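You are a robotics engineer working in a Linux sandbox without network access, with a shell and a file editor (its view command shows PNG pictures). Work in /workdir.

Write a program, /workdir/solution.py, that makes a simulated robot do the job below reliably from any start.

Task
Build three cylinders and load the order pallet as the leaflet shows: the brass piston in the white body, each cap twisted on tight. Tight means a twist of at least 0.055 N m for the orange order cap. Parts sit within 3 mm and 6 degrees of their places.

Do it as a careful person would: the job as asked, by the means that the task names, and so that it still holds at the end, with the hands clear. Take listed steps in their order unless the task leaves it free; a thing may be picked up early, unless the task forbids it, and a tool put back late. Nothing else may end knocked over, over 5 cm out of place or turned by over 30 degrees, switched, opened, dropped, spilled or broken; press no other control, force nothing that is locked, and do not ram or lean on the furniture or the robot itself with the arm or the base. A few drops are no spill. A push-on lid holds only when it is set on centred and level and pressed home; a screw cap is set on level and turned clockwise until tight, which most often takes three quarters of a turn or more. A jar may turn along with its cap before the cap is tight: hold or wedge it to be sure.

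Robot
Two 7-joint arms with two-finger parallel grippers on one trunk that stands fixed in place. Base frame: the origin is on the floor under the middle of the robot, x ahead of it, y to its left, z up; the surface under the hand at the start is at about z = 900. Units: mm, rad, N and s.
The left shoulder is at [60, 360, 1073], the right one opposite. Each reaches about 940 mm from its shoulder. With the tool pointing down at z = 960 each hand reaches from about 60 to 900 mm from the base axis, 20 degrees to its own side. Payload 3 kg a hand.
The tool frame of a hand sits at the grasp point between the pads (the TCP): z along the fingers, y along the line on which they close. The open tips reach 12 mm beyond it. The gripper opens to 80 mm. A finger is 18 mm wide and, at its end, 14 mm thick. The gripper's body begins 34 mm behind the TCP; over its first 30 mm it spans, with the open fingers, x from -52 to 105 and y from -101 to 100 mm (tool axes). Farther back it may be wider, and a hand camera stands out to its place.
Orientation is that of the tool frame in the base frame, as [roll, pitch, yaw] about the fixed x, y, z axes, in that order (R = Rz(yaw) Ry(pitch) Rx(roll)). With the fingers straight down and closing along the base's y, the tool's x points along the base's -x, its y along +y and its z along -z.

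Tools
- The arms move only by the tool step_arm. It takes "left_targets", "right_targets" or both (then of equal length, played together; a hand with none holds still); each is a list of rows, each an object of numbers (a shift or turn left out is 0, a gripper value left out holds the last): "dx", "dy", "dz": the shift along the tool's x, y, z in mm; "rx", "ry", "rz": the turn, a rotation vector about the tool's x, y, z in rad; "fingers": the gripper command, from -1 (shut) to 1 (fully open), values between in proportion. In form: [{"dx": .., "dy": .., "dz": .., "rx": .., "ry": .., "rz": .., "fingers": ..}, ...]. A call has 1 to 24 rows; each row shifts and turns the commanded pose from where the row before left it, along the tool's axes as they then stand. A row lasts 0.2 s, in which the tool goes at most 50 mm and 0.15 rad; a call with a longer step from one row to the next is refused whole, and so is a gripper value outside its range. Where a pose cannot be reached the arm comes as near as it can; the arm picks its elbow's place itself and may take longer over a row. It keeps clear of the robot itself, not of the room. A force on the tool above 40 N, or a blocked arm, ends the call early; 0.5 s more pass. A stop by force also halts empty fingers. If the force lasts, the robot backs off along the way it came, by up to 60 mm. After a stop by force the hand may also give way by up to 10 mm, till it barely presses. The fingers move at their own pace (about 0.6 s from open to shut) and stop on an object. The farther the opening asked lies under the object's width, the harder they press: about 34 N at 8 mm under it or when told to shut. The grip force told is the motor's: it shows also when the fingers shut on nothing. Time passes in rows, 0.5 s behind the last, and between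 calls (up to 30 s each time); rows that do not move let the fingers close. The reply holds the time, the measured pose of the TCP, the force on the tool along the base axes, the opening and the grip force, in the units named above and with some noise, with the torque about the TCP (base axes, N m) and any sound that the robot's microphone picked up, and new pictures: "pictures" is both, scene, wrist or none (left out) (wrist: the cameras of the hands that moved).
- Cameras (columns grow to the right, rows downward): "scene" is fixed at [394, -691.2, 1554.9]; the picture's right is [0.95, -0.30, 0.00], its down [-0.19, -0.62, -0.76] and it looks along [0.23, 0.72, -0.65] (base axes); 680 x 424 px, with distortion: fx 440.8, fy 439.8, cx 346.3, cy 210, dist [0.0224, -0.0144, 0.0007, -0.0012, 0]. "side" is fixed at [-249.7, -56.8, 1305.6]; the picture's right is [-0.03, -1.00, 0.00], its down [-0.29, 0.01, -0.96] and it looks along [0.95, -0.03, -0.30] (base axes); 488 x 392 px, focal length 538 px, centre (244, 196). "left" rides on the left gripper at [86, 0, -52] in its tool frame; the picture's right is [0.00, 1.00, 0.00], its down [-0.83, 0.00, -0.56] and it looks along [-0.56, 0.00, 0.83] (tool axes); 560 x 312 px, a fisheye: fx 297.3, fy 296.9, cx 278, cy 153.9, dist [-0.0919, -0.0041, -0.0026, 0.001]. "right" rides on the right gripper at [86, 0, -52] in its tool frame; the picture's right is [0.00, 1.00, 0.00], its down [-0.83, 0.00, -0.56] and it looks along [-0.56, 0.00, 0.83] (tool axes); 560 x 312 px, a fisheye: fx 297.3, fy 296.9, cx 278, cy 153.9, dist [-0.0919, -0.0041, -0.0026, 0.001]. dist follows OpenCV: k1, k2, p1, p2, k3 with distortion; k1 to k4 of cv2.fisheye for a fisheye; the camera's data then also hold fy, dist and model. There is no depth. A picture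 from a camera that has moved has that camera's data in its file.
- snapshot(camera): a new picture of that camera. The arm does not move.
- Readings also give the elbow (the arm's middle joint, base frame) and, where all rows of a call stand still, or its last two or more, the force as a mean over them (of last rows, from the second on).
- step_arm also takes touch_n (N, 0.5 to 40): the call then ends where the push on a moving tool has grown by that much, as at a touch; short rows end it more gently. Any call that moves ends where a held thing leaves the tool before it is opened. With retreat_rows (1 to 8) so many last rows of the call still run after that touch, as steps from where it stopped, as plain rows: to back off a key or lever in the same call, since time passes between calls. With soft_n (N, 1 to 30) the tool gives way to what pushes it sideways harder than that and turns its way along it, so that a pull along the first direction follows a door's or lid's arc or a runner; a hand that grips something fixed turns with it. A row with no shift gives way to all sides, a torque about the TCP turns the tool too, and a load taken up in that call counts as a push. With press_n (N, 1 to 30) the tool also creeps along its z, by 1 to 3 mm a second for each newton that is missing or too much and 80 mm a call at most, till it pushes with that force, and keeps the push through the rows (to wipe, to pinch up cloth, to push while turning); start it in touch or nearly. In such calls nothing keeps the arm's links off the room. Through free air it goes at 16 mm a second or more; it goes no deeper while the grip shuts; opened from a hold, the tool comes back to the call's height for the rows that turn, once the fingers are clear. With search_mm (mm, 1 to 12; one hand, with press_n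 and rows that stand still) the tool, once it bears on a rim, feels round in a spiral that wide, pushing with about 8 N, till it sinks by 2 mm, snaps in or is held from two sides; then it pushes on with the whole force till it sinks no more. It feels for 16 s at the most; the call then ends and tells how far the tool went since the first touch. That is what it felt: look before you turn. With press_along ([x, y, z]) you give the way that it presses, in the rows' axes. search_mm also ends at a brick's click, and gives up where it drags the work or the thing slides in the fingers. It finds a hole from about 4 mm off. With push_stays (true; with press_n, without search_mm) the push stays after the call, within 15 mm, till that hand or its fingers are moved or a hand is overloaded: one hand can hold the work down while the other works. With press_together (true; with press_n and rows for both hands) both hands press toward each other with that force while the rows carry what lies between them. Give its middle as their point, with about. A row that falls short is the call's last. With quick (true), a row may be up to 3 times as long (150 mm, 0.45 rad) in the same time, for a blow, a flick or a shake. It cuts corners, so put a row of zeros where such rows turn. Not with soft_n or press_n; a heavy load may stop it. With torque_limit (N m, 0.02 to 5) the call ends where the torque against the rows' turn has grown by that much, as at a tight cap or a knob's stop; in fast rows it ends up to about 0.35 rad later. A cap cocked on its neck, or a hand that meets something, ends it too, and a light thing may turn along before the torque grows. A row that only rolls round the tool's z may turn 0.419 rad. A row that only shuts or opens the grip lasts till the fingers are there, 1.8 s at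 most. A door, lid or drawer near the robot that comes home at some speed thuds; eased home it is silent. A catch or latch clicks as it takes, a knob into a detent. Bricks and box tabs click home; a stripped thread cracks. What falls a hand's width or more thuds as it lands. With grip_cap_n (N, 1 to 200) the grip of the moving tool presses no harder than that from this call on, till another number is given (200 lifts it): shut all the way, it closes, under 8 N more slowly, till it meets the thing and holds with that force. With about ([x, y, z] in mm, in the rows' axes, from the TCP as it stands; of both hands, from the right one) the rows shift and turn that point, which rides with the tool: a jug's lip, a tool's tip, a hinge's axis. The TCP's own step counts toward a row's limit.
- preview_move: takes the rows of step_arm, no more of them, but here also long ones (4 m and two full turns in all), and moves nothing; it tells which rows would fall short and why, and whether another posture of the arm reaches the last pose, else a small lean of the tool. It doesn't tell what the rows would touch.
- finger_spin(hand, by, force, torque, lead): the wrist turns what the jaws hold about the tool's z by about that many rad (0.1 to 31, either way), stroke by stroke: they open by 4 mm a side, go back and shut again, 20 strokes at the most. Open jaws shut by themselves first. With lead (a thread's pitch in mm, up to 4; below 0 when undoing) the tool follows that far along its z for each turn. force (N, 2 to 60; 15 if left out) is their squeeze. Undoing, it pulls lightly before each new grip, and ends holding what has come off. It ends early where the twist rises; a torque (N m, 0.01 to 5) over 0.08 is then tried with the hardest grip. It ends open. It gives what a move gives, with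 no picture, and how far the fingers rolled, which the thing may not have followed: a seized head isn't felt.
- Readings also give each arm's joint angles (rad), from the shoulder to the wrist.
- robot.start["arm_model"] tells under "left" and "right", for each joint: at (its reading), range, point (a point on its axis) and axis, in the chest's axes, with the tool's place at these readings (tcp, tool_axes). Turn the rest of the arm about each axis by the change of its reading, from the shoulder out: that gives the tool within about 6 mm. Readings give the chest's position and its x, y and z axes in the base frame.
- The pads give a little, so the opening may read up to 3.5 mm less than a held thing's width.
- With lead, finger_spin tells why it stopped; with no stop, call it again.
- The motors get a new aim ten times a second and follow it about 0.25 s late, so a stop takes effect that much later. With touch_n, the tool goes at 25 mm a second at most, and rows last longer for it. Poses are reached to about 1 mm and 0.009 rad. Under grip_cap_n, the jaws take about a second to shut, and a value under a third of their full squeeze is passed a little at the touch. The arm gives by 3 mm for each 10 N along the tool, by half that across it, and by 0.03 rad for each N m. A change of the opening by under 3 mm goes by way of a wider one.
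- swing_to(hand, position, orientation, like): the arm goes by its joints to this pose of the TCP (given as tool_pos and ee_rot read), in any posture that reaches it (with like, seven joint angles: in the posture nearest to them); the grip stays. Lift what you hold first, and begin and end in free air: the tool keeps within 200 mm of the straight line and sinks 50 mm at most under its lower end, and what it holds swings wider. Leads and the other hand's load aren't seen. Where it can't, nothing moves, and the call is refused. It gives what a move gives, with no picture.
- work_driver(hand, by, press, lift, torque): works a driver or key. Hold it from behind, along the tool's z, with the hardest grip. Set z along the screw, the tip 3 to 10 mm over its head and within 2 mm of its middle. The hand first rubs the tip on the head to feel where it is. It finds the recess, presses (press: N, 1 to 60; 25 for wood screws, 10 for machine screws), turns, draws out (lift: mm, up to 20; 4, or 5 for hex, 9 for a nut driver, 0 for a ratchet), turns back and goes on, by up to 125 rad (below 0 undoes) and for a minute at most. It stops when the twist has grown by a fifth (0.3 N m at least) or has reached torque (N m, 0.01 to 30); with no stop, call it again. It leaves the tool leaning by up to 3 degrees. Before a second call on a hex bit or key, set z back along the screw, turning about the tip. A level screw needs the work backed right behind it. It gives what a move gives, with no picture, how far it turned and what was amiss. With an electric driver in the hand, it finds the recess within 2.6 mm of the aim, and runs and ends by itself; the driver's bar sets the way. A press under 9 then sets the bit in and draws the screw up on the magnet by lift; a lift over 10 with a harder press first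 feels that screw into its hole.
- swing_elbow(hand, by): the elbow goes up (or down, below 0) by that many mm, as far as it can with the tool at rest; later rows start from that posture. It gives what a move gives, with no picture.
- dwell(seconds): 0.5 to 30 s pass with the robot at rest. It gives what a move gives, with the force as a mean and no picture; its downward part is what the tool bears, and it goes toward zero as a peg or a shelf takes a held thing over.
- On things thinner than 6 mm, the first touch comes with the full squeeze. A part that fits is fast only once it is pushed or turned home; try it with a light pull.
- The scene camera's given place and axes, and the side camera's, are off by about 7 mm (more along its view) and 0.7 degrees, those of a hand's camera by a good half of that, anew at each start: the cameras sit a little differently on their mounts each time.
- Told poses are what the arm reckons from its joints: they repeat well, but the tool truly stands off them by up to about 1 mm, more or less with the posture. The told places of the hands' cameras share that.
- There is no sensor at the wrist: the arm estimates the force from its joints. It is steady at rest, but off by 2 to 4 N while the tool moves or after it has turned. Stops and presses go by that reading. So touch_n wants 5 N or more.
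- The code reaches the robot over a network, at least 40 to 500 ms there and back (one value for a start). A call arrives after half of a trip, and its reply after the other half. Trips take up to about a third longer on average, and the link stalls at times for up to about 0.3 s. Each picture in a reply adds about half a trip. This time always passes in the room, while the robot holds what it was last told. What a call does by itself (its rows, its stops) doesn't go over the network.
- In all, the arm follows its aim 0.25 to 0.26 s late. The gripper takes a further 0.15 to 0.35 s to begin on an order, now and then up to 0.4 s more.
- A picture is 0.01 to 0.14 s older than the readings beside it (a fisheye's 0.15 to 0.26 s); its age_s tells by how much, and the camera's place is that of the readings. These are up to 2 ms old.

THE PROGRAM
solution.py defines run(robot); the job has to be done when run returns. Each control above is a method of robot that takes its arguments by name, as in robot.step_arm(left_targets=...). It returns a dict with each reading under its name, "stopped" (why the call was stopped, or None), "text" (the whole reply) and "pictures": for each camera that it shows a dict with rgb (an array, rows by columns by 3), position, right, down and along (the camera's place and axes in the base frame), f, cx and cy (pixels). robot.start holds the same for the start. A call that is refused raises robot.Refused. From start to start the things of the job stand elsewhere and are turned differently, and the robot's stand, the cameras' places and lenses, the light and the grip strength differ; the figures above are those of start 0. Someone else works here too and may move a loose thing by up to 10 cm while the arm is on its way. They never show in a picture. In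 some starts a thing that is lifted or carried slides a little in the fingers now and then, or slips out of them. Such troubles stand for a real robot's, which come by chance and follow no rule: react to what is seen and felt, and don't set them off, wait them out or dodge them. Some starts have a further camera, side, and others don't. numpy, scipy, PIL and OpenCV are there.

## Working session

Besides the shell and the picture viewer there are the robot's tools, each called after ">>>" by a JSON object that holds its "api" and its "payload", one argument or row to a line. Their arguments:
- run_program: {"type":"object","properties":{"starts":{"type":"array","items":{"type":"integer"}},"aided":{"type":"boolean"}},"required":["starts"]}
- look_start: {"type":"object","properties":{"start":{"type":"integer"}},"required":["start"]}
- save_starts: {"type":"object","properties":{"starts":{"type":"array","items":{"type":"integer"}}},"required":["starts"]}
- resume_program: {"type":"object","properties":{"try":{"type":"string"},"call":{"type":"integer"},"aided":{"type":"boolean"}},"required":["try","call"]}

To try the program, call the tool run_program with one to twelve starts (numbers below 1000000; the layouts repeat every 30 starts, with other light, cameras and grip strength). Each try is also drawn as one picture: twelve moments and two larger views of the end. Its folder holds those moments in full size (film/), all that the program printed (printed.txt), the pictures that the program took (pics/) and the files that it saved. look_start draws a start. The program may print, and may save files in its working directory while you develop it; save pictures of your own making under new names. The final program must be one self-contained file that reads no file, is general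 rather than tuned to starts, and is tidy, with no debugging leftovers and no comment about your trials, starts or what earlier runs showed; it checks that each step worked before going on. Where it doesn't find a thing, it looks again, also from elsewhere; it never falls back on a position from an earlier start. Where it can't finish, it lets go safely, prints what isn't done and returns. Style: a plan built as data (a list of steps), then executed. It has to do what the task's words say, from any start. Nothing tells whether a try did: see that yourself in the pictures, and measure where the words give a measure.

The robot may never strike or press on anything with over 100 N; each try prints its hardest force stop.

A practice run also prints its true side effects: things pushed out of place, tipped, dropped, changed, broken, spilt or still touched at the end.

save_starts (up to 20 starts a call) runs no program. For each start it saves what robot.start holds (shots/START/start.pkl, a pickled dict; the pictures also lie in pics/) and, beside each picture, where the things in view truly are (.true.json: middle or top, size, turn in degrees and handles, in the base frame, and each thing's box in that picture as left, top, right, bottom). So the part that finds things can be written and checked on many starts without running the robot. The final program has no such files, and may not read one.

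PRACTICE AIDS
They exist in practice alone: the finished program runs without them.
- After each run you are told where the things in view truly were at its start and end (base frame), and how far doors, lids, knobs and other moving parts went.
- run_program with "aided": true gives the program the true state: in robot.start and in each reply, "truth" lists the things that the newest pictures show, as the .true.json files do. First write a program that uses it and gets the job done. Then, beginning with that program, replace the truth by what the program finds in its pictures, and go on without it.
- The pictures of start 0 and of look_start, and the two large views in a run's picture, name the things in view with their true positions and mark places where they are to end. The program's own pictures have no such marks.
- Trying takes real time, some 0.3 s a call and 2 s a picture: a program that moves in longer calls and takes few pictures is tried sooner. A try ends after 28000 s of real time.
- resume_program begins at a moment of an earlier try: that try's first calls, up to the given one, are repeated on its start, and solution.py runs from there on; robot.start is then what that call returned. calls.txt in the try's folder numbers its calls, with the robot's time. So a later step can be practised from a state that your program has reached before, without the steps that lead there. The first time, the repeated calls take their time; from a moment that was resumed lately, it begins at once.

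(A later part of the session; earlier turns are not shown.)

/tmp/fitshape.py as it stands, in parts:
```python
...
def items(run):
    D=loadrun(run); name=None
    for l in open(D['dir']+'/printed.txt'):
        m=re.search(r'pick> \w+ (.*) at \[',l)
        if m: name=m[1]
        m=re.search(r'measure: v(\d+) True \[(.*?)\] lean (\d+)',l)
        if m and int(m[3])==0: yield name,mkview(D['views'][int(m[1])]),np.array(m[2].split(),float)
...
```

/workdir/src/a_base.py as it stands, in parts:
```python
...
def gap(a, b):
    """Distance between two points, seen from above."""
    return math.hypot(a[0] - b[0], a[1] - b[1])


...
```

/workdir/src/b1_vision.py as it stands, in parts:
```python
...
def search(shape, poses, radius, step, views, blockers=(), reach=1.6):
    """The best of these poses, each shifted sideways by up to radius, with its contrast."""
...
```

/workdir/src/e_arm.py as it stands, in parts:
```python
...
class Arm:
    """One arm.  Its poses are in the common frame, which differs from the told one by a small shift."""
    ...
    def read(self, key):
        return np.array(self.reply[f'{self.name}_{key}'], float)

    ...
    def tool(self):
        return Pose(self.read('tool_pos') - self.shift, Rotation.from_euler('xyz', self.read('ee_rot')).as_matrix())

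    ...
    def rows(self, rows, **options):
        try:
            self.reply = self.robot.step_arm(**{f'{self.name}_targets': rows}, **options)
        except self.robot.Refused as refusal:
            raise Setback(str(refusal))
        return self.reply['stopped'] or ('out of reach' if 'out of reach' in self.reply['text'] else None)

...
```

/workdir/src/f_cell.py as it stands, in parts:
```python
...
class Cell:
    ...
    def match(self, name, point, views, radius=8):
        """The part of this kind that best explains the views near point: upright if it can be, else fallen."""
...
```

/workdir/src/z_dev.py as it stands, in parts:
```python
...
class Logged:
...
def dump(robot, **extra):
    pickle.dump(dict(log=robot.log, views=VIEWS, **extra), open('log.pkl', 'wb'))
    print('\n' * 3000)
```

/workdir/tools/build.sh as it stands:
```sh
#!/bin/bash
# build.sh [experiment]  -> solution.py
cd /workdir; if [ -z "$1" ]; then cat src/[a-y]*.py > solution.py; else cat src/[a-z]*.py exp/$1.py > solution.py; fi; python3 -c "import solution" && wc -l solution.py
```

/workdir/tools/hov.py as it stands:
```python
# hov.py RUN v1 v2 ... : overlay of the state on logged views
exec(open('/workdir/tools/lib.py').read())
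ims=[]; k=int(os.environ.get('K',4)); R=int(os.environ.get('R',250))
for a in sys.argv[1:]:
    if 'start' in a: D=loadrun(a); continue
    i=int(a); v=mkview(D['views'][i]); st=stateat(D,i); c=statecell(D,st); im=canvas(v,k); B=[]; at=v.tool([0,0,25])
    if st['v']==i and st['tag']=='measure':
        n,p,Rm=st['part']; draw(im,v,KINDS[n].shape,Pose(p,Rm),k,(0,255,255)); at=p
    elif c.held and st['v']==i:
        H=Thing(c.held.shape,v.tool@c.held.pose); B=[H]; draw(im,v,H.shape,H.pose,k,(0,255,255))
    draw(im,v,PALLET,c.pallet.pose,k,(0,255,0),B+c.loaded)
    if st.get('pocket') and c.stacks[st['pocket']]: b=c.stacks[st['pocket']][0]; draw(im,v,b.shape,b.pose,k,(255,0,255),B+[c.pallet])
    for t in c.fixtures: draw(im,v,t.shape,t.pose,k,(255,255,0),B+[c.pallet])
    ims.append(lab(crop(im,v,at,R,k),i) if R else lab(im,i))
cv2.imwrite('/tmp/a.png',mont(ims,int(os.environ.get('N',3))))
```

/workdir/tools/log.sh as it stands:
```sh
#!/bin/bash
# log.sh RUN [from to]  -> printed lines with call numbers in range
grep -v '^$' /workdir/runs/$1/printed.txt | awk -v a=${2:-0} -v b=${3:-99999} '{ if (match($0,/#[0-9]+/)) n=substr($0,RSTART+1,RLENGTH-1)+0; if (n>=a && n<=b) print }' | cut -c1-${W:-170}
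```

```bash
cd /workdir; grep -v '^$' runs/020_start16/printed.txt | cut -c1-220 | grep -v '^left\|^right\|^chest'
```

```text
pressed [-5.7  0.9 28.8] [376.2 309.9 971.2]
28 turned [-3.  -0.4 28. ] [376.4 309.2 971.3] [-0.29  0.17  0.36] [('blue', 26.0, 375.0, 309.0), ('orange', -167.0, 375.0, 309.0), ('order', 180.0, 408.0, 366.0)]
     0.5 Tz [0.27 0.26 0.25 0.26 0.25 0.25 0.25 0.26 0.25 0.24] mean 0.254 sd 0.008 Fz 27.9..27.5
opened [2.2 0.6 2.5] [375.1 309.7 959.8] -0.12757828295192877
     0.5 Tz [0.3  0.29 0.29 0.29 0.29 0.31 0.3  0.29 0.3  0.3 ] mean 0.296 sd 0.007 Fz 2.0..1.4
  DIFF -0.042 [('blue', 26.0, 375.0, 308.0), ('orange', -166.0, 375.0, 308.0), ('order', 180.0, 408.0, 366.0)]
pressed [-5.   0.3 18.9] [375.7 310.1 971.5]
20 turned [-1.   0.4 20. ] [376.6 309.8 971.4] [-0.22  0.14  0.22] [('blue', 6.0, 376.0, 309.0), ('orange', 173.0, 376.0, 309.0), ('order', 180.0, 408.0, 366.0)]
     0.5 Tz [0.15 0.15 0.16 0.15 0.15 0.15 0.14 0.14 0.14 0.15] mean 0.148 sd 0.006 Fz 19.5..19.6
opened [ 1.7 -0.1  1.1] [374.6 309.7 963.2] 0.4735926535897931
     0.5 Tz [0.14 0.14 0.13 0.14 0.13 0.13 0.13 0.13 0.12 0.12] mean 0.131 sd 0.007 Fz 1.2..1.1
  DIFF 0.017 [('blue', 4.0, 375.0, 310.0), ('orange', 171.0, 375.0, 310.0), ('order', 180.0, 408.0, 366.0)]
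     3 Tz [0.13 0.12 0.13 0.14 0.14 0.15] mean 0.135 sd 0.010 Fz 0.6..-0.1
clock: 436.2
pressed [-1.5 -0.7  9.4] [375.3 309.6 972.2]
10 turned [-0.4  0.7 10.9] [375.5 309.6 972.2] [-0.34  0.34  0.21] [('blue', -18.0, 376.0, 310.0), ('orange', 149.0, 376.0, 310.0), ('order', 180.0, 408.0, 366.0)]
     0.5 Tz [0.18 0.19 0.19 0.19 0.2  0.19 0.19 0.19 0.2  0.2 ] mean 0.192 sd 0.006 Fz 10.4..10.7
opened [0.9 1.1 2.1] [374.9 310.4 968.1] 0.47458150509628555
     0.5 Tz [0.21 0.2  0.21 0.19 0.21 0.2  0.2  0.18 0.18 0.16] mean 0.194 sd 0.016 Fz 1.4..1.5
  DIFF -0.002 [('blue', -18.0, 376.0, 310.0), ('orange', 149.0, 376.0, 310.0), ('order', 180.0, 408.0, 367.0)]
pressed [-6.7  1.5 27.6] [375.7 309.7 971.4]
28 turned [-6.2  0.6 28.9] [376.3 309.9 971.4] [0.06 0.13 0.34] [('blue', -37.0, 376.0, 310.0), ('orange', 130.0, 376.0, 310.0), ('order', 180.0, 408.0, 367.0)]
     0.5 Tz [0.25 0.23 0.23 0.21 0.2  0.21 0.19 0.2  0.19 0.2 ] mean 0.211 sd 0.019 Fz 28.4..27.3
opened [0.4 0.7 0.9] [375.  310.5 960.8] 0.4785926535897934
     0.5 Tz [0.14 0.13 0.12 0.11 0.1  0.1  0.1  0.11 0.12 0.12] mean 0.115 sd 0.013 Fz 0.6..0.7
  DIFF 0.096 [('blue', -40.0, 375.0, 310.0), ('orange', 127.0, 375.0, 310.0), ('order', 180.0, 409.0, 367.0)]
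pressed [-0.6  0.5  5.5] [375.6 310.1 972.3]
5 turned [1.1 1.2 7.6] [375.1 309.7 972.4] [-0.03  0.2   0.09] [('blue', -62.0, 375.0, 309.0), ('orange', 105.0, 375.0, 309.0), ('order', 180.0, 409.0, 367.0)]
     0.5 Tz [0.11 0.12 0.12 0.12 0.12 0.12 0.11 0.12 0.12 0.12] mean 0.118 sd 0.004 Fz 5.2..5.0
opened [1.3 0.  2.5] [374.7 309.8 971.1] 0.4766106168601783
     0.5 Tz [0.19 0.18 0.18 0.17 0.18 0.18 0.17 0.18 0.17 0.18] mean 0.178 sd 0.006 Fz 2.5..1.9
  DIFF -0.060 [('blue', -62.0, 375.0, 309.0), ('orange', 105.0, 375.0, 309.0), ('order', 180.0, 409.0, 367.0)]
```

```bash
cd /workdir && cat > exp/tw3.py <<'E'
def run(robot):
    robot=Logged(robot); arm=Arm(robot,'left')
    def rel():
        T=robot.last['truth']; T=T['things'] if isinstance(T,dict) else T
        return [(t['name'].split()[0],t['yaw']) for t in T if (t['size'][0]<45 and gap(t['centre'],arm.tool.p)<9 and t['name'].split()[0] in('blue','orange'))]
    def pull(n,step,**k):
        arm.rows([{'rz':step}]*n,**k); a=[arm.read('ft_torque')[2]]; F=arm.read('contact_force')
        for s in (0.5,1.0,2):
            arm.reply=robot.dwell(seconds=s); a.append(arm.read('ft_torque')[2])
        print(k,n,step,np.array(a),'twist %.2f'%(a[0]-a[2]),F,arm.read('contact_force')[2],'z',arm.tool.p[2],rel())
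    z0=arm.tool.p[2]
    def back(a):
        arm.rows([{}]*5,press_n=1); print('eased',arm.read('contact_force'),arm.tool.p)
        arm.rows([{'fingers':0.3}]); print('opened',arm.tool.p)
        arm.rows([{'rz':-a/8}]*8); arm.rows([{'fingers':-1}])
    P=dict(press_n=28,push_stays=True)
    arm.rows([{}]*5,**P)
    for i in range(12): pull(3,0.05,**P)
    back(1.8); arm.rows([{}]*5,**P)
    for i in range(6): pull(2,0.14,**P)
    back(1.68); P=dict(press_n=28)
    for i in range(6): pull(5,0.05,**P)
    back(1.5); P=dict(press_n=12,push_stays=True); arm.rows([{}]*5,**P)
    for i in range(6): pull(3,0.05,**P)
    arm.rows([{}]*5,press_n=1); arm.rows([{'fingers':0.3}]); arm.rows([{'dz':-20}]); arm.rows([{'rz':-0.15}]*6)
    for i in range(8): pull(3,0.05)
    dump(robot)
E
tools/build.sh tw3
```

```text
1815 solution.py
```

>>> {"api": "resume_program", "payload": {
  "try": "018_start16",
  "call": 152,
  "aided": true
}}

```text
start 16: the program ran to its end; ended at 655 s after 173 calls; force stops 0; side effects: none; picture: runs/021_start16/film.png
truly, at the start (base frame, mm): green order body middle [464.0, 673.0, 912.0], turned 94.0 degrees; red order piston middle [473.0, 94.0, 914.0], turned -102.0 degrees; black order spring middle [500.0, 305.0, 907.0], turned 39.0 degrees; white order body middle [426.0, 503.0, 915.0], turned 101.0 degrees; brass order piston middle [438.0, 241.0, 914.0], turned -21.0 degrees; black order spring middle [369.0, 174.0, 911.0], turned -75.0 degrees; blue order body middle [350.0, 635.0, 912.0], turned 2.0 degrees; red order piston middle [315.0, 273.0, 910.0], turned 21.0 degrees; black order spring middle [520.0, 240.0, 908.0], turned -91.0 degrees; data carrier middle [378.0, 565.0, 913.0], turned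 -90.0 degrees; orange order cap middle [372.0, 226.0, 908.0], turned 90.0 degrees; orange order cap middle [551.0, 130.0, 904.0], turned 173.0 degrees; orange order cap middle [372.0, 94.0, 908.0], turned 90.0 degrees; order parts tray middle [418.0, 160.0, 904.0], turned -90.0 degrees; order body tray middle [418.0, 534.0, 904.0], turned -90.0 degrees; order pallet middle [408.0, 366.0, 920.0], turned -180.0 degrees
truly, at the end (base frame, mm): green order body middle [443.0, 424.0, 947.0], turned 93.0 degrees; white order body middle [442.0, 310.0, 946.0], turned 24.0 degrees; brass order piston middle [442.0, 310.0, 948.0], turned 27.0 degrees; blue order body middle [375.0, 310.0, 947.0], turned 117.0 degrees; red order piston middle [443.0, 423.0, 948.0], turned 157.0 degrees; data carrier middle [378.0, 565.0, 913.0], turned -90.0 degrees; orange order cap middle [372.0, 226.0, 908.0], turned 90.0 degrees; orange order cap middle [375.0, 310.0, 960.0], turned -76.0 degrees; orange order cap middle [372.0, 94.0, 908.0], turned 90.0 degrees; order pallet middle [410.0, 367.0, 920.0], turned 179.0 degrees; order parts tray middle [418.0, 160.0, 904.0], turned -90.0 degrees; hex key set middle [525.0, 420.0, 914.0], turned -90.0 degrees; order body tray middle [418.0, 534.0, 904.0], turned -90.0 degrees; order leaflet middle [648.0, 391.0, 1033.0], turned -89.0 degrees
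```

```bash
cd /workdir && grep -v '^$' runs/021_start16/printed.txt | cut -c1-220
```

```text
{'press_n': 28, 'push_stays': True} 3 0.05 [0.14 0.08 0.05 0.04] twist 0.09 [-6.   0.3 25.8] 26.3 z 971.3 [('blue', 45.0), ('orange', -118.0)]
{'press_n': 28, 'push_stays': True} 3 0.05 [0.15 0.1  0.1  0.1 ] twist 0.05 [-2.9 -0.8 27.9] 27.9 z 971.1 [('blue', 43.0), ('orange', -127.0)]
{'press_n': 28, 'push_stays': True} 3 0.05 [0.24 0.15 0.15 0.14] twist 0.09 [-1.7  2.3 26. ] 26.8 z 971.0 [('blue', 41.0), ('orange', -136.0)]
{'press_n': 28, 'push_stays': True} 3 0.05 [0.32 0.25 0.26 0.25] twist 0.06 [-4.1  0.2 28.1] 28.1 z 971.0 [('blue', 36.0), ('orange', -144.0)]
{'press_n': 28, 'push_stays': True} 3 0.05 [0.35 0.23 0.23 0.21] twist 0.12 [-3.8 -0.3 29.4] 29.5 z 971.2 [('blue', 33.0), ('orange', -153.0)]
{'press_n': 28, 'push_stays': True} 3 0.05 [0.3  0.21 0.21 0.21] twist 0.09 [ 0.2 -2.1 27.2] 26.9 z 971.2 [('blue', 28.0), ('orange', -161.0)]
{'press_n': 28, 'push_stays': True} 3 0.05 [0.37 0.26 0.24 0.23] twist 0.13 [-2.9  0.  28.4] 28.7 z 971.2 [('blue', 23.0), ('orange', -170.0)]
{'press_n': 28, 'push_stays': True} 3 0.05 [0.44 0.35 0.35 0.36] twist 0.09 [-0.4 -1.7 29.7] 29.7 z 971.2 [('blue', 15.0), ('orange', -178.0)]
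{'press_n': 28, 'push_stays': True} 3 0.05 [0.55 0.41 0.39 0.39] twist 0.16 [-2.  -1.5 30.5] 29.8 z 971.2 [('blue', 6.0), ('orange', 173.0)]
{'press_n': 28, 'push_stays': True} 3 0.05 [0.57 0.43 0.42 0.42] twist 0.15 [ 0.2 -1.6 29.9] 29.0 z 971.2 [('blue', -3.0), ('orange', 164.0)]
{'press_n': 28, 'push_stays': True} 3 0.05 [0.59 0.46 0.47 0.46] twist 0.12 [-1.8 -0.4 30.6] 27.5 z 971.2 [('blue', -11.0), ('orange', 156.0)]
{'press_n': 28, 'push_stays': True} 3 0.05 [0.6  0.51 0.5  0.51] twist 0.10 [ 1.4 -1.2 27.4] 26.9 z 971.2 [('blue', -20.0), ('orange', 147.0)]
eased [3.6 0.2 1.4] [375.7 310.3 971.9]
opened [375.6 310.3 971.8]
{'press_n': 28, 'push_stays': True} 2 0.14 [0.27 0.15 0.16 0.14] twist 0.11 [-3.9  3.1 28.8] 27.8 z 971.3 [('blue', -32.0), ('orange', 135.0)]
{'press_n': 28, 'push_stays': True} 2 0.14 [0.3  0.15 0.15 0.14] twist 0.15 [-4.2  3.  27.2] 28.7 z 971.2 [('blue', -47.0), ('orange', 120.0)]
{'press_n': 28, 'push_stays': True} 2 0.14 [0.35 0.25 0.24 0.23] twist 0.11 [-5.3  3.6 27.2] 27.8 z 971.2 [('blue', -63.0), ('orange', 104.0)]
{'press_n': 28, 'push_stays': True} 2 0.14 [0.52 0.39 0.38 0.35] twist 0.14 [-2.   2.6 27.6] 27.2 z 971.2 [('blue', -79.0), ('orange', 88.0)]
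{'press_n': 28, 'push_stays': True} 2 0.14 [0.5  0.44 0.41 0.4 ] twist 0.09 [ 0.   3.9 27.4] 27.9 z 971.2 [('blue', -95.0), ('orange', 72.0)]
{'press_n': 28, 'push_stays': True} 2 0.14 [0.68 0.55 0.55 0.54] twist 0.13 [ 0.7  3.1 27.7] 27.8 z 971.1 [('blue', -111.0), ('orange', 56.0)]
eased [3.5 0.8 1.9] [375.4 310.  971.4]
opened [375.1 310.1 972.7]
{'press_n': 28} 5 0.05 [0.14 0.09 0.07 0.06] twist 0.07 [-3.   3.9 28.2] 27.3 z 971.2 [('blue', -121.0), ('orange', 47.0)]
{'press_n': 28} 5 0.05 [0.3  0.22 0.21 0.17] twist 0.09 [-2.9  3.5 27.5] 27.3 z 971.2 [('blue', -135.0), ('orange', 33.0)]
{'press_n': 28} 5 0.05 [0.33 0.26 0.27 0.24] twist 0.06 [-0.7  2.9 27.2] 28.4 z 971.2 [('blue', -148.0), ('orange', 19.0)]
{'press_n': 28} 5 0.05 [0.46 0.34 0.33 0.32] twist 0.13 [-1.4  5.1 29.7] 30.1 z 971.0 [('blue', -163.0), ('orange', 5.0)]
{'press_n': 28} 5 0.05 [0.51 0.45 0.45 0.44] twist 0.06 [-0.8  4.1 28.9] 29.5 z 971.0 [('blue', -176.0), ('orange', -9.0)]
{'press_n': 28} 5 0.05 [0.54 0.43 0.44 0.42] twist 0.10 [ 0.8  3.8 25.1] 25.2 z 971.2 [('blue', 169.0), ('orange', -24.0)]
eased [4.5 0.3 2.5] [375.4 310.1 971.7]
opened [375.3 310.  971.7]
{'press_n': 12, 'push_stays': True} 3 0.05 [0.15 0.11 0.11 0.12] twist 0.04 [-1.   0.1 13.8] 11.3 z 971.5 [('blue', 160.0), ('orange', -33.0)]
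{'press_n': 12, 'push_stays': True} 3 0.05 [0.08 0.08 0.08 0.09] twist 0.00 [ 0.3  0.  12.1] 11.6 z 971.5 [('blue', 152.0), ('orange', -41.0)]
{'press_n': 12, 'push_stays': True} 3 0.05 [0.09 0.11 0.12 0.11] twist -0.03 [ 0.3  2.1 12.7] 11.7 z 971.2 [('blue', 143.0), ('orange', -50.0)]
{'press_n': 12, 'push_stays': True} 3 0.05 [0.21 0.18 0.17 0.18] twist 0.04 [ 0.1  2.4 12.6] 12.7 z 971.2 [('blue', 135.0), ('orange', -58.0)]
{'press_n': 12, 'push_stays': True} 3 0.05 [0.21 0.21 0.2  0.19] twist 0.01 [ 0.6  0.2 10.9] 11.0 z 971.2 [('blue', 126.0), ('orange', -67.0)]
{'press_n': 12, 'push_stays': True} 3 0.05 [0.26 0.21 0.19 0.18] twist 0.07 [ 2.7 -1.4 11.9] 12.4 z 971.2 [('blue', 117.0), ('orange', -76.0)]
{} 3 0.05 [0.09 0.1  0.1  0.09] twist -0.01 [ 0.7  0.7 -0.1] 0.5 z 991.1 [('blue', 117.0), ('orange', -76.0)]
{} 3 0.05 [0.08 0.09 0.09 0.08] twist -0.01 [0.  1.8 1. ] 0.4 z 991.1 [('blue', 117.0), ('orange', -76.0)]
{} 3 0.05 [0.24 0.25 0.26 0.26] twist -0.02 [0.8 0.8 1.3] 0.2 z 991.4 [('blue', 117.0), ('orange', -76.0)]
{} 3 0.05 [0.23 0.2  0.2  0.19] twist 0.03 [2.2 0.  0.9] 0.4 z 991.8 [('blue', 117.0), ('orange', -76.0)]
{} 3 0.05 [0.23 0.22 0.22 0.23] twist 0.01 [1.4 1.4 1. ] 0.5 z 991.6 [('blue', 117.0), ('orange', -76.0)]
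{} 3 0.05 [0.28 0.27 0.27 0.26] twist 0.01 [1.5 1.4 1.9] 1.9 z 991.7 [('blue', 117.0), ('orange', -76.0)]
{} 3 0.05 [0.34 0.32 0.31 0.32] twist 0.03 [1.9 0.8 1.4] 2.0 z 991.8 [('blue', 117.0), ('orange', -76.0)]
{} 3 0.05 [0.45 0.44 0.45 0.42] twist 0.00 [1.7 0.2 2.1] 3.1 z 991.4 [('blue', 117.0), ('orange', -76.0)]
```

```bash
cd /workdir; W=200 tools/log.sh 018_start15 0 145 | grep -v 'survey' | cut -c1-190
```

```text
#14   feel_down: short 9.7 err [0.39 0.28] F [ 0.4  0.5 -0.5]
#15   feel_down: short 9.7 err [0.59 0.27] F [-0.2  0.2  0.1]
#27   feel_down: short 8.4 err [0.2  0.24] F [ 2.2 -1.3 -0.4]
#28   feel_down: short 8.4 err [-0.42  0.12] F [-0.1  0.7  1.5]
#29   set_up: [('right', array([-0.87,  1.69, -6.47]), array([0.11, 0.25, 0.09]), array([0., 0., 0.])), ('left', array([-0.21,  0.69,  6.23]), array([-0.05,  0.04, -0.17]), array([-2.56, -0.
#36 t111 pick> right blue body at [ 43.22 176.98   3.9 ] cost 0.0 h4 p-0.00 open 54
#37   measure: v25 True [738.82 -39.08 904.6 ] lean 0 [0.8]  T blue [738, -41] y109 t0 z[904, 929]
#38   measure: v26 True [738.7  -39.25 904.6 ] lean 0 [0.8]  T blue [738, -41] y109 t0 z[904, 929]
#40   feel_down: short 0.0 err [0.17 0.1 ] F [ 0.1 -0.1 -0.1]
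#41   pick: w39.1 held [-0.17 -0.1  25.9 ] ax [ 0.   -0.21] sh0.00
#42   measure_held: v27 held [-0.37  1.17 25.9 ] ax [-0.18 -0.06] sh0.89 free [-0.88  1.18 26.4 ] w39.1
#42   measure_mouth: v27 pallet [ 582.64 -134.84  941.7 ] -44.75 sh0.98 dz-1.3 h4 p0.00
#43   feel_down: short -0.2 err [0.02 0.26] F [ 0.  -0.3 -1.1]
#43   measure_held: v28 held [-0.45  1.44 25.9 ] ax [-0.28  0.08] sh0.93 free [-0.79  1.45 26.22] w39.1
#43   measure_mouth: v28 pallet [ 583.73 -134.99  941.7 ] -44.79 sh0.99 dz0.2 h4 p0.00
#44   feel_down: short 0.3 err [-0.2   0.27] F [-0.4  0.6  0.1]
#45   feel_down: short 7.8 err [-0.02  0.23] F [-0.3  0.   0.1]
#46   feel_down: short 0.5 err [ 0.49 -0.26] F [ 0.1  0.1 -0.4]
#46   measure_held: v29 held [-0.96  1.47 25.71] ax [2.1  0.19] sh0.89 free [-1.39  1.48 26.12] w39.1
#46   measure_mouth: v29 pallet [ 583.28 -134.55  941.7 ] -44.81 sh0.99 dz-0.1 h4 p0.00
#47   feel_down: short 0.1 err [-0.1   0.28] F [-0.2 -0.4  0.2]
#48   feel_down: short 8.0 err [-0.49 -0.23] F [ 0.1 -0.1 -0.5]
#49   feel_down: short 0.0 err [0.6  0.16] F [-0.3 -0.1 -0.4]
#49   measure_held: v30 held [-1.61  1.61 25.66] ax [2.71 0.28] sh0.91 free [-1.94  1.62 25.97] w39.1
#49   measure_mouth: v30 pallet [ 583.74 -134.51  941.7 ] -44.81 sh0.99 dz-0.1 h4 p-0.04
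#50   feel_down: short -0.1 err [-0.57  0.36] F [-0.4  0.6  0.2]
#51   feel_down: short 1.8 err [ 0.28 -0.22] F [-0.5 -0.8  3.6]
#53   place: v31 T blue [518, -153] y105 t0 z[934, 959]
#53   measure_mouth: v31 pallet [ 583.16 -134.45  941.7 ] -44.78 sh0.96 dz-0.2 h4 p-0.04
#53   evidence: v31 blue body 0.93
#53 t151 pick> left white body at [ 87.02 296.53   0.  ] cost 4.7 h24 p0.39 open 54
#55   measure: v32 True [853.75  14.3  900.7 ] lean 0 [0.94]  T white [853, 13] y129 t0 z[900, 922]
#56   measure: v33 True [852.71  14.63 900.7 ] lean 0 [0.65]  T white [853, 13] y129 t0 z[900, 922]
#58   feel_down: short -0.1 err [0.11 0.17] F [ 0.  -0.5 -2.3]
#59   pick: w39.1 held [ 4.18 -0.16 22.  ] ax [-22.21   0.02] sh0.00
#61   measure_held: v34 held [ 4.18 -0.16 22.  ] ax [-22.21   0.02] sh0.26 free [ 4.57 -1.82 22.19] w39.1
#61   measure_mouth: v34 pallet [ 582.98 -134.74  941.7 ] -44.58 sh0.91 dz0.6 h-95 p0.39
#62   feel_down: short -0.3 err [0.48 0.31] F [2.9 0.3 0. ]
#62   measure_held: v35 held [ 1.7  -1.3  23.05] ax [-24.65   0.02] sh0.43 free [ 1.83 -1.3  22.93] w39.1
#62   measure_mouth: v35 pallet [ 583.   -135.24  941.7 ] -44.67 sh0.83 dz0.3 h-95 p0.39
#63   feel_down: short -0.1 err [0.54 0.16] F [-1.6 -0.4 -1.7]
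#64   feel_down: short 6.0 err [-2.64 -0.37] F [0.1 0.5 2. ]
#65   feel_down: short -0.1 err [-0.49 -0.09] F [-0.1 -0.4 -0.5]
#65   measure_held: v36 held [ 4.15 -1.13 21.46] ax [-26.12   0.05] sh0.46 free [ 2.33 -1.13 23.04] w39.1
#65   measure_mouth: v36 pallet [ 582.2 -135.9  941.7] -44.76 sh0.83 dz0.7 h-95 p0.43
#66   feel_down: short -0.5 err [-0.03  0.49] F [ 0.2  0.4 -0.1]
#67   feel_down: short 6.5 err [-2.57 -0.6 ] F [1.5 1.4 0.9]
#68   feel_down: short 0.1 err [ 0.49 -0.14] F [-0.8 -1.5 -0.5]
#68   measure_held: v37 held [ 2.06 -1.65 22.64] ax [-25.61   0.06] sh0.47 free [ 4.71 -1.65 20.36] w39.1
#68   measure_mouth: v37 pallet [ 582.71 -135.59  941.7 ] -44.79 sh0.85 dz0.4 h-95 p0.46
#69   feel_down: short -0.5 err [-0.44  0.27] F [ 0.7  1.2 -0.3]
#70   feel_down: short 5.9 err [-2.39 -0.43] F [ 1.2 -1.1  0.4]
#71   feel_down: short -0.9 err [0.03 0.38] F [-2.7 -1.4 -2.1]
#71   measure_held: v38 held [ 6.   -1.45 20.01] ax [-26.73   0.11] sh0.59 free [ 3.46 -1.44 22.22] w39.1
#71   measure_mouth: v38 pallet [ 582.59 -135.93  941.7 ] -44.70 sh0.85 dz0.5 h-94 p0.44
#72   feel_down: short 0.5 err [0.32 0.16] F [0.2 1.9 2.8]
#73   feel_down: short 7.1 err [-3.4  0.1] F [ 0.   0.  -0.4]
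   #74 stopped: stopped in row 1 (left hand): it sank and bears again, or is held from two sides; the commanded pose is now th
#74   SEARCH ['the left tool went since the first touch: [1.7, 0.5, -6.0]', 'stopped in row 1 (left hand): it sank and bears again, or is held from']
#76   place: v39 T white [560, -205] y9 t0 z[934, 957]
#76   measure_mouth: v39 pallet [ 584.16 -135.82  941.7 ] -45.48 sh0.62 dz0.1 h-95 p0.47
#76   evidence: v39 white body 0.16
#77   measure_mouth: v40 pallet [ 579.6  -140.56  941.7 ] -45.84 sh0.92 dz0.6 h0 p-0.00
#77   evidence: v40 white body 0.94
#77 t222 pick> left green body at [-60.53 298.45   0.  ] cost 0.0 h4 p-0.00 open 54
#78   measure: v41 True [751.47 118.36 900.7 ] lean 0 [0.94]  T green [751, 118] y-54 t0 z[900, 925]
#79   measure: v42 True [752.16 118.94 900.7 ] lean 0 [0.68]  T green [751, 118] y-54 t0 z[900, 925]
#81   feel_down: short 0.0 err [-0.33 -0.3 ] F [ 2.5 -0.2 -0.7]
#82   pick: w38.8 held [ 0.34  0.3  25.9 ] ax [-0.23 -0.03] sh0.00
#83   measure_held: v43 held [-0.01 -0.8  25.89] ax [-0.39 -0.02] sh0.30 free [ 1.52 -0.81 24.59] w38.4
#83   measure_mouth: v43 pallet [ 580.12 -140.71  941.7 ] -45.72 sh0.97 dz0.4 h4 p-0.00
#84   feel_down: short 0.2 err [0.11 0.32] F [-0.8  0.9 -0.5]
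#84   measure_held: v44 held [-0.02 -0.7  25.89] ax [-0.15 -0.07] sh0.35 free [ 1.58 -0.7  24.53] w38.4
#84   measure_mouth: v44 pallet [ 579.65 -140.7   941.7 ] -45.70 sh0.99 dz0.1 h4 p0.01
#85   feel_down: short 1.9 err [-0.02  0.37] F [-0.4 -1.6  4.6]
#86   feel_down: short 10.3 err [-0.63  0.08] F [ 4.6  0.5 -2. ]
#87   feel_down: short -0.0 err [ 0.39 -0.46] F [-0.4  1.  -2.1]
#87   measure_held: v45 held [-2.75 -0.69 28.22] ax [-0.15 -0.07] sh0.24 free [ 0.98 -1.1  25.57] w38.8
#87   measure_mouth: v45 pallet [ 578.57 -140.04  941.7 ] -45.31 sh0.98 dz-0.1 h4 p-0.00
#88   feel_down: short -0.2 err [0.03 0.51] F [ 1.1 -1.1  1.2]
#89   feel_down: short 9.5 err [ 0.37 -0.21] F [-0.4  0.9  1. ]
#90   feel_down: short -0.7 err [-0.24 -0.2 ] F [-0.3 -0.1 -0.2]
#90   measure_held: v46 held [ 1.52 -0.64 29.71] ax [-3.86 -0.09] sh0.83 free [ 1.71 -0.64 29.53] w38.8
#90   measure_mouth: v46 pallet [ 578.95 -140.26  941.7 ] -45.27 sh0.98 dz0.1 h4 p-0.00
#91   feel_down: short 0.5 err [-0.12 -0.11] F [-1.9 -0.5  1. ]
#92   feel_down: short 6.4 err [-1.68  0.09] F [ 1.3 -0.7 -0.6]
#93   feel_down: short 0.8 err [1.24 0.13] F [-1.   0.1  0. ]
#93   measure_held: v47 held [ 3.97 -0.67 28.02] ax [-7.41 -0.05] sh0.85 free [ 2.87 -0.67 29.05] w38.8
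#93   measure_mouth: v47 pallet [ 578.68 -140.26  941.7 ] -45.19 sh1.00 dz0.1 h4 p0.06
#94   feel_down: short -0.5 err [-0.2  -0.16] F [ 1.9 -0.3 -0.1]
#95   feel_down: short 9.1 err [-1.55  0.03] F [-0.9  0.   0.4]
   #96 stopped: stopped in row 1 (left hand): it sank and bears again, or is held from two sides; the commanded pose is now th
#96   SEARCH ['the left tool went since the first touch: [-2.6, -1.3, -8.6]', 'stopped in row 1 (left hand): it sank and bears again, or is held from']
#98   place: v48 T green [641, -127] y-56 t0 z[934, 959]
#98   measure_mouth: v48 pallet [ 578.62 -141.88  941.7 ] -46.65 sh0.98 dz0.5 h5 p0.14
#98   evidence: v48 green body 0.95
#98 t275 pick> left red piston at [-87.99  68.08   0.  ] cost 0.0 h4 p-0.00 open 21
#99   measure: v49 True [568.74 -25.1  900.7 ] lean 0 [1.0]  T red [568, -26] y-65 t0 z[900, 921]
#100   measure: v50 True [569.44 -25.43 900.7 ] lean 0 [0.94]  T red [568, -26] y-65 t0 z[900, 921]
#102   feel_down: short -0.1 err [ 0.06 -0.34] F [-0.1  2.7 -0.4]
#103   pick: w6.5 held [-0.05  0.34 25.8 ] ax [-0.23 -0.21] sh0.00
#104   measure_held: v51 held [ 0.97 -0.56 25.79] ax [ 0.01 -0.18] sh0.86 free [-0.02 -0.56 26.64] w6.5
#104   measure_mouth: v51 pallet [ 579.03 -141.32  941.7 ] -46.58 sh0.97 dz0.9 body [0.38 0.23] sh0.91 h4 p0.00
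#105   feel_down: short -0.3 err [-0.05  0.06] F [-0.1  0.6  1.9]
#105   measure_held: v52 held [ 0.51 -0.78 25.8 ] ax [ 0.16 -0.18] sh0.86 free [ 0.6  -0.78 25.71] w6.5
#105   measure_mouth: v52 pallet [ 578.4 -142.   941.7] -46.55 sh0.96 dz0.6 body [0.27 0.31] sh0.87 h4 p-0.00
#106   feel_down: short 0.2 err [ 0.1 -0.3] F [-0.3 -0.1  0.8]
#107   feel_down: short -0.2 err [-0.18 -0.33] F [-0.6  0.1 -0.9]
#109   place: v53 T red [513, -159] y-65 t0 z[937, 958] | blue [513, -158] y103 t0 z[934, 959]
#109   measure_mouth: v53 pallet [ 578.07 -141.33  941.7 ] -46.68 sh0.92 dz-0.1 body [0.44 0.1 ] sh0.91 h4 p-0.00
#109   evidence: v53 red piston 1.00
#109 t295 pick> right brass piston at [ 166.79 -244.72    0.  ] cost 0.4 h-155 p-0.00 open 21
#111   measure: v54 True [ 528.17 -426.44  900.7 ] lean 0 [0.97]  T brass [528, -427] y12 t0 z[900, 921]
#112   measure: v55 True [ 528.84 -426.22  900.7 ] lean 0 [0.85]  T brass [528, -427] y12 t0 z[900, 921]
#114   feel_down: short -0.7 err [-0.04  0.31] F [-0.3  0.1  0.2]
#115   pick: w6.5 held [ 0.04 -0.31 25.2 ] ax [ 0.   -0.02] sh0.00
#117   measure_held: v56 held [-0.29  1.44 25.2 ] ax [0.46 0.01] sh0.76 free [-2.26  1.47 27.05] w6.5
#117   measure_mouth: v56 pallet [ 578.25 -141.47  941.7 ] -46.79 sh0.99 dz-0.1 body [ 0.24 -0.1 ] sh0.94 h-4 p0.00
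#118   feel_down: short -0.3 err [-0.45  0.25] F [ 0.4 -0.5  0.6]
#118   measure_held: v57 held [-0.62  1.23 25.2 ] ax [0.69 0.04] sh0.81 free [-1.45  1.24 25.98] w6.5
#118   measure_mouth: v57 pallet [ 578.17 -141.75  941.7 ] -46.42 sh1.00 dz0.1 body [ 0.1  -0.06] sh0.93 h-4 p-0.01
#119   feel_down: short 1.0 err [0.43 0.3 ] F [-0.1  0.  -0.1]
#120   feel_down: short -0.2 err [ 0.03 -0.94] F [0.8 0.6 0.1]
#122   place: v58 T white [558, -206] y9 t0 z[934, 957] | brass [558, -207] y162 t0 z[937, 958]
#122   measure_mouth: v58 pallet [ 577.72 -141.49  941.7 ] -46.43 sh0.94 dz-0.3 body [ 0.23 -0.22] sh0.93 h-4 p-0.01
#122   evidence: v58 brass piston 1.00
#122 t331 pick> left red piston at [ -90.   -286.85    0.  ] cost 0.3 h4 p-0.00 open 21
#125   measure: v59 True [ 317.74 -274.86  900.7 ] lean 0 [0.98]  T red [316, -275] y128 t0 z[900, 921]
#126   measure: v60 True [ 317.21 -274.37  900.7 ] lean 0 [0.92]  T red [316, -275] y128 t0 z[900, 921]
#128   feel_down: short -0.4 err [0.23 0.35] F [-1.8 -2.7  1.9]
#129   pick: w6.5 held [-0.22 -0.35 25.5 ] ax [-0.23  0.09] sh0.00
#130   measure_held: v61 held [-0.49 -1.07 25.5 ] ax [-0.21  0.1 ] sh0.48 free [-0.7  -1.07 25.68] w6.5
#130   measure_mouth: v61 pallet [ 578.05 -141.58  941.7 ] -46.58 sh0.96 dz-0.6 body [-0.46 -0.49] sh0.90 h4 p0.00
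#131   feel_down: short 1.1 err [-0.8 -0.6] F [ 1.7 -2.1  0.4]
#131   measure_held: v62 held [-0.43 -0.71 25.5 ] ax [-0.19  0.08] sh0.81 free [-1.31 -0.7  26.24] w6.5
#131   measure_mouth: v62 pallet [ 578.82 -142.25  941.7 ] -46.62 sh0.97 dz0.4 body [-0.6  -0.44] sh0.93 h4 p0.00
#132   feel_down: short -0.2 err [ 0.17 -0.14] F [-1.7  0.6  0.4]
#133   feel_down: short 11.3 err [-0.75  0.25] F [-0.3  1.1 -0.4]
#134   feel_down: short 0.3 err [ 0.72 -0.18] F [ 1.4 -0.7 -1.8]
#134   measure_held: v63 held [ 0.23 -0.97 24.7 ] ax [0.08 0.08] sh0.78 free [-0.62 -0.97 25.42] w6.5
#134   measure_mouth: v63 pallet [ 578.37 -141.95  941.7 ] -46.58 sh0.99 dz0.2 body [ 0.47 -0.47] sh0.90 h5 p0.00
#135   feel_down: short -0.3 err [-0.05 -0.02] F [ 0.6 -1.6  2. ]
#136   feel_down: short 12.4 err [-0.39 -0.11] F [0.6 2.1 2.4]
#137   feel_down: short -0.2 err [0.54 0.34] F [-2.  -2.  -2.5]
#137   measure_held: v64 held [-0.45 -0.68 25.  ] ax [0.26 0.08] sh0.85 free [-0.8  -0.68 25.29] w6.5
#137   measure_mouth: v64 pallet [ 578.85 -142.15  941.7 ] -46.58 sh0.99 dz0.5 body [ 0.69 -0.42] sh0.89 h4 p-0.00
#138   feel_down: short -0.3 err [0.35 0.16] F [ 0.7 -0.2 -0.2]
#139   feel_down: short 12.2 err [-0.74 -0.62] F [-0.3 -0.3  3.3]
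#140   feel_down: short -0.6 err [-0.24  0.41] F [-1.4  1.9 -1.3]
#140   measure_held: v65 held [-0.58 -0.99 25.1 ] ax [0.4  0.08] sh0.89 free [-0.91 -0.99 25.38] w6.5
#140   measure_mouth: v65 pallet [ 578.4  -142.15  941.7 ] -46.63 sh1.00 dz-0.0 body [ 0.62 -0.31] sh0.92 h4 p-0.00
#141   feel_down: short -0.4 err [0.55 0.38] F [ 1.5 -0.3  0.8]
#142   feel_down: short 11.9 err [-0.23 -0.83] F [-2.2  0.3 -0.4]
   #143 stopped: stopped in row 1 (left hand): it sank and bears again, or is held from two sides; the commanded pose is now th
#143   SEARCH ['the left tool went since the first touch: [-2.8, 2.8, -11.8]', 'stopped in row 1 (left hand): it sank and bears again, or is held from']
#145   place: v66 T green [643, -129] y-53 t0 z[934, 959] | red [643, -130] y138 t0 z[937, 958]
#145   measure_mouth: v66 pallet [ 578.52 -142.06  941.7 ] -47.16 sh1.00 dz-0.8 body [ 0.53 -0.01] sh0.91 h4 p-0.01
#145   evidence: v66 red piston 1.00
#145 t382 pick> left spring at [ -94.35 -118.94    0.  ] cost 0.0 h4 p-0.00 open 28
```

```bash
cd /workdir && cat > tools/pecks.py <<'E'
import re,sys,glob,collections
tot=collections.defaultdict(list)
for f in sorted(sum((glob.glob(f'/workdir/runs/{a}*/printed.txt') for a in sys.argv[1:]),[])):
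    out=[];cur=None
    for l in open(f):
        m=re.match(r'#\d+ t\d+ pick> (\w+) (.*?) at .* p(-?[\d.]+)',l)
        if m: cur=dict(arm=m[1][0],name=m[2],p=float(m[3]),n=-1,s='',y=[]); continue
        if cur is None: continue
        if 'measure_held:' in l:
            cur['n']+=1; cur['y'].append(float(re.search(r'held \[\s*\S+\s+(\S+)',l)[1]))
        if 'SEARCH' in l: cur['s']='S'
        if ' place:' in l:
            out.append('%s-%s%s:%d%s'%(cur['arm'],cur['name'].replace(' body','B').replace(' piston','P')[:6],'/' if abs(cur['p'])>.25 else '',cur['n'],cur['s'])+('(y%.1f)'%cur['y'][1] if 'blue' in cur['name'] else '')); tot[cur['name']].append(str(cur['n'])+cur['s']); cur=None
    print(f.split('/')[-2],' '.join(out))
for k,v in tot.items(): print(k,dict(collections.Counter(v)))
E
python3 tools/pecks.py 018; grep -h set_up runs/018*/printed.txt | sed 's/array//g' | cut -c1-250
```

```text
018_start15 r-blueB:3(y1.4) l-whiteB/:4S l-greenB:4S l-redP:1 r-brassP:1 l-redP:4S l-spring:1 l-spring:1 r-spring:2 r-cap:2 r-cap:1 l-cap:1 l-data c:1
018_start16 l-blueB:1(y1.8) l-whiteB:1 l-greenB:1 l-redP:1 l-brassP:1 l-redP:1 l-spring:1 l-spring:1 l-spring:3 l-cap:1 l-cap:1 l-cap:1 l-data c:1
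018_start19 l-blueB:1(y1.7) l-whiteB:2 l-greenB:1 l-redP:1 r-brassP:1 r-redP:1 r-spring:2 r-spring:1 l-cap:1 r-cap:1 l-data c:1
018_start2 l-blueB:1(y0.6) l-whiteB:1 l-greenB:2 l-redP:1 l-brassP:2 l-redP/:1 l-spring:1 l-spring/:4 l-cap:1 l-cap:1 l-data c:1
018_start26 l-blueB:1(y1.3) l-whiteB:2 l-greenB:1 l-redP:1 l-brassP:1 l-redP:1 l-spring:3 r-spring:1 r-spring/:1 r-cap:1 r-cap:1 l-cap:1 l-data c:1
018_start27 l-blueB:1(y0.1) l-whiteB:1 l-greenB:1 l-redP:1 l-brassP:1 l-redP:1 l-spring:1 l-spring/:1 l-spring:4S l-cap:1 l-cap:1 l-cap:1 l-data c:1
018_start7 l-blueB:1(y-1.1) l-whiteB:1 l-greenB:1 l-redP:1 r-brassP:1 r-redP:1 r-spring:1 r-spring:1 r-spring:1 r-cap:2 r-cap:1 r-cap:1 l-data c:1
018_start8 l-blueB:1(y-0.3) l-whiteB:2 l-greenB:1 l-redP:1 l-brassP:2 l-redP/:1 l-spring:1 l-spring:1 l-spring:1 l-cap:1 l-cap:1 l-cap:1 l-data c:1
blue body {'3': 1, '1': 7}
white body {'4S': 1, '1': 4, '2': 3}
green body {'4S': 1, '1': 6, '2': 1}
red piston {'1': 15, '4S': 1}
brass piston {'1': 6, '2': 2}
spring {'1': 16, '2': 2, '3': 2, '4': 1, '4S': 1}
cap {'2': 2, '1': 20}
data carrier {'1': 8}
#29   set_up: [('right', ([-0.87,  1.69, -6.47]), ([0.11, 0.25, 0.09]), ([0., 0., 0.])), ('left', ([-0.21,  0.69,  6.23]), ([-0.05,  0.04, -0.17]), ([-2.56, -0.47, -0.6 ])), ([ 583.18, -135.  ,  941.7 ])]
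#14   set_up: [('left', ([-0.29, -4.26,  4.09]), ([-0.05,  0.59, -0.2 ]), ([0., 0., 0.])), ([407.22, 368.15, 941.1 ])]
#30   set_up: [('right', ([ 1.69, -0.47, -2.82]), ([-0.09,  0.24, -0.19]), ([0., 0., 0.])), ('left', ([-1.11,  0.9 , -6.4 ]), ([-0.55, -0.32,  0.53]), ([1.17, 2.15, 0.  ])), ([ 547.05, -101.39,  941.2 ])]
#14   set_up: [('left', ([ 0.86,  5.15, -8.22]), ([0.56, 0.48, 0.47]), ([0., 0., 0.])), ([359.02, 466.54, 941.8 ])]
#28   set_up: [('left', ([-0.84,  7.58,  9.04]), ([ 0.08,  0.25, -0.32]), ([0., 0., 0.])), ('right', ([ 1.21, -1.33,  0.27]), ([-0.01, -0.21, -0.29]), ([ 0.33, -2.03,  0.1 ])), ([688.93,  42.13, 941.2 ])]
#14   set_up: [('left', ([-0.58,  2.5 ,  8.31]), ([-0.05,  0.17,  0.1 ]), ([0., 0., 0.])), ([455.92, 416.4 , 941.6 ])]
#28   set_up: [('right', ([ 0.94, -2.27, -1.48]), ([ 0.31, -0.03, -0.07]), ([0., 0., 0.])), ('left', ([ 2.12,  2.2 , -6.47]), ([ 0.87, -0.09,  0.23]), ([-0.32, -1.86, -0.3 ])), ([653.1 , -64.95, 941.1 ])]
#14   set_up: [('left', ([-1.13,  2.12,  2.07]), ([ 0.04,  0.13, -0.06]), ([0., 0., 0.])), ([405.98, 365.58, 941.2 ])]
```

```bash
cd /workdir && K=5 R=250 N=3 python3 tools/hov.py 018_start15 44 46 52 62 64 65
```

```text
(no output)
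```

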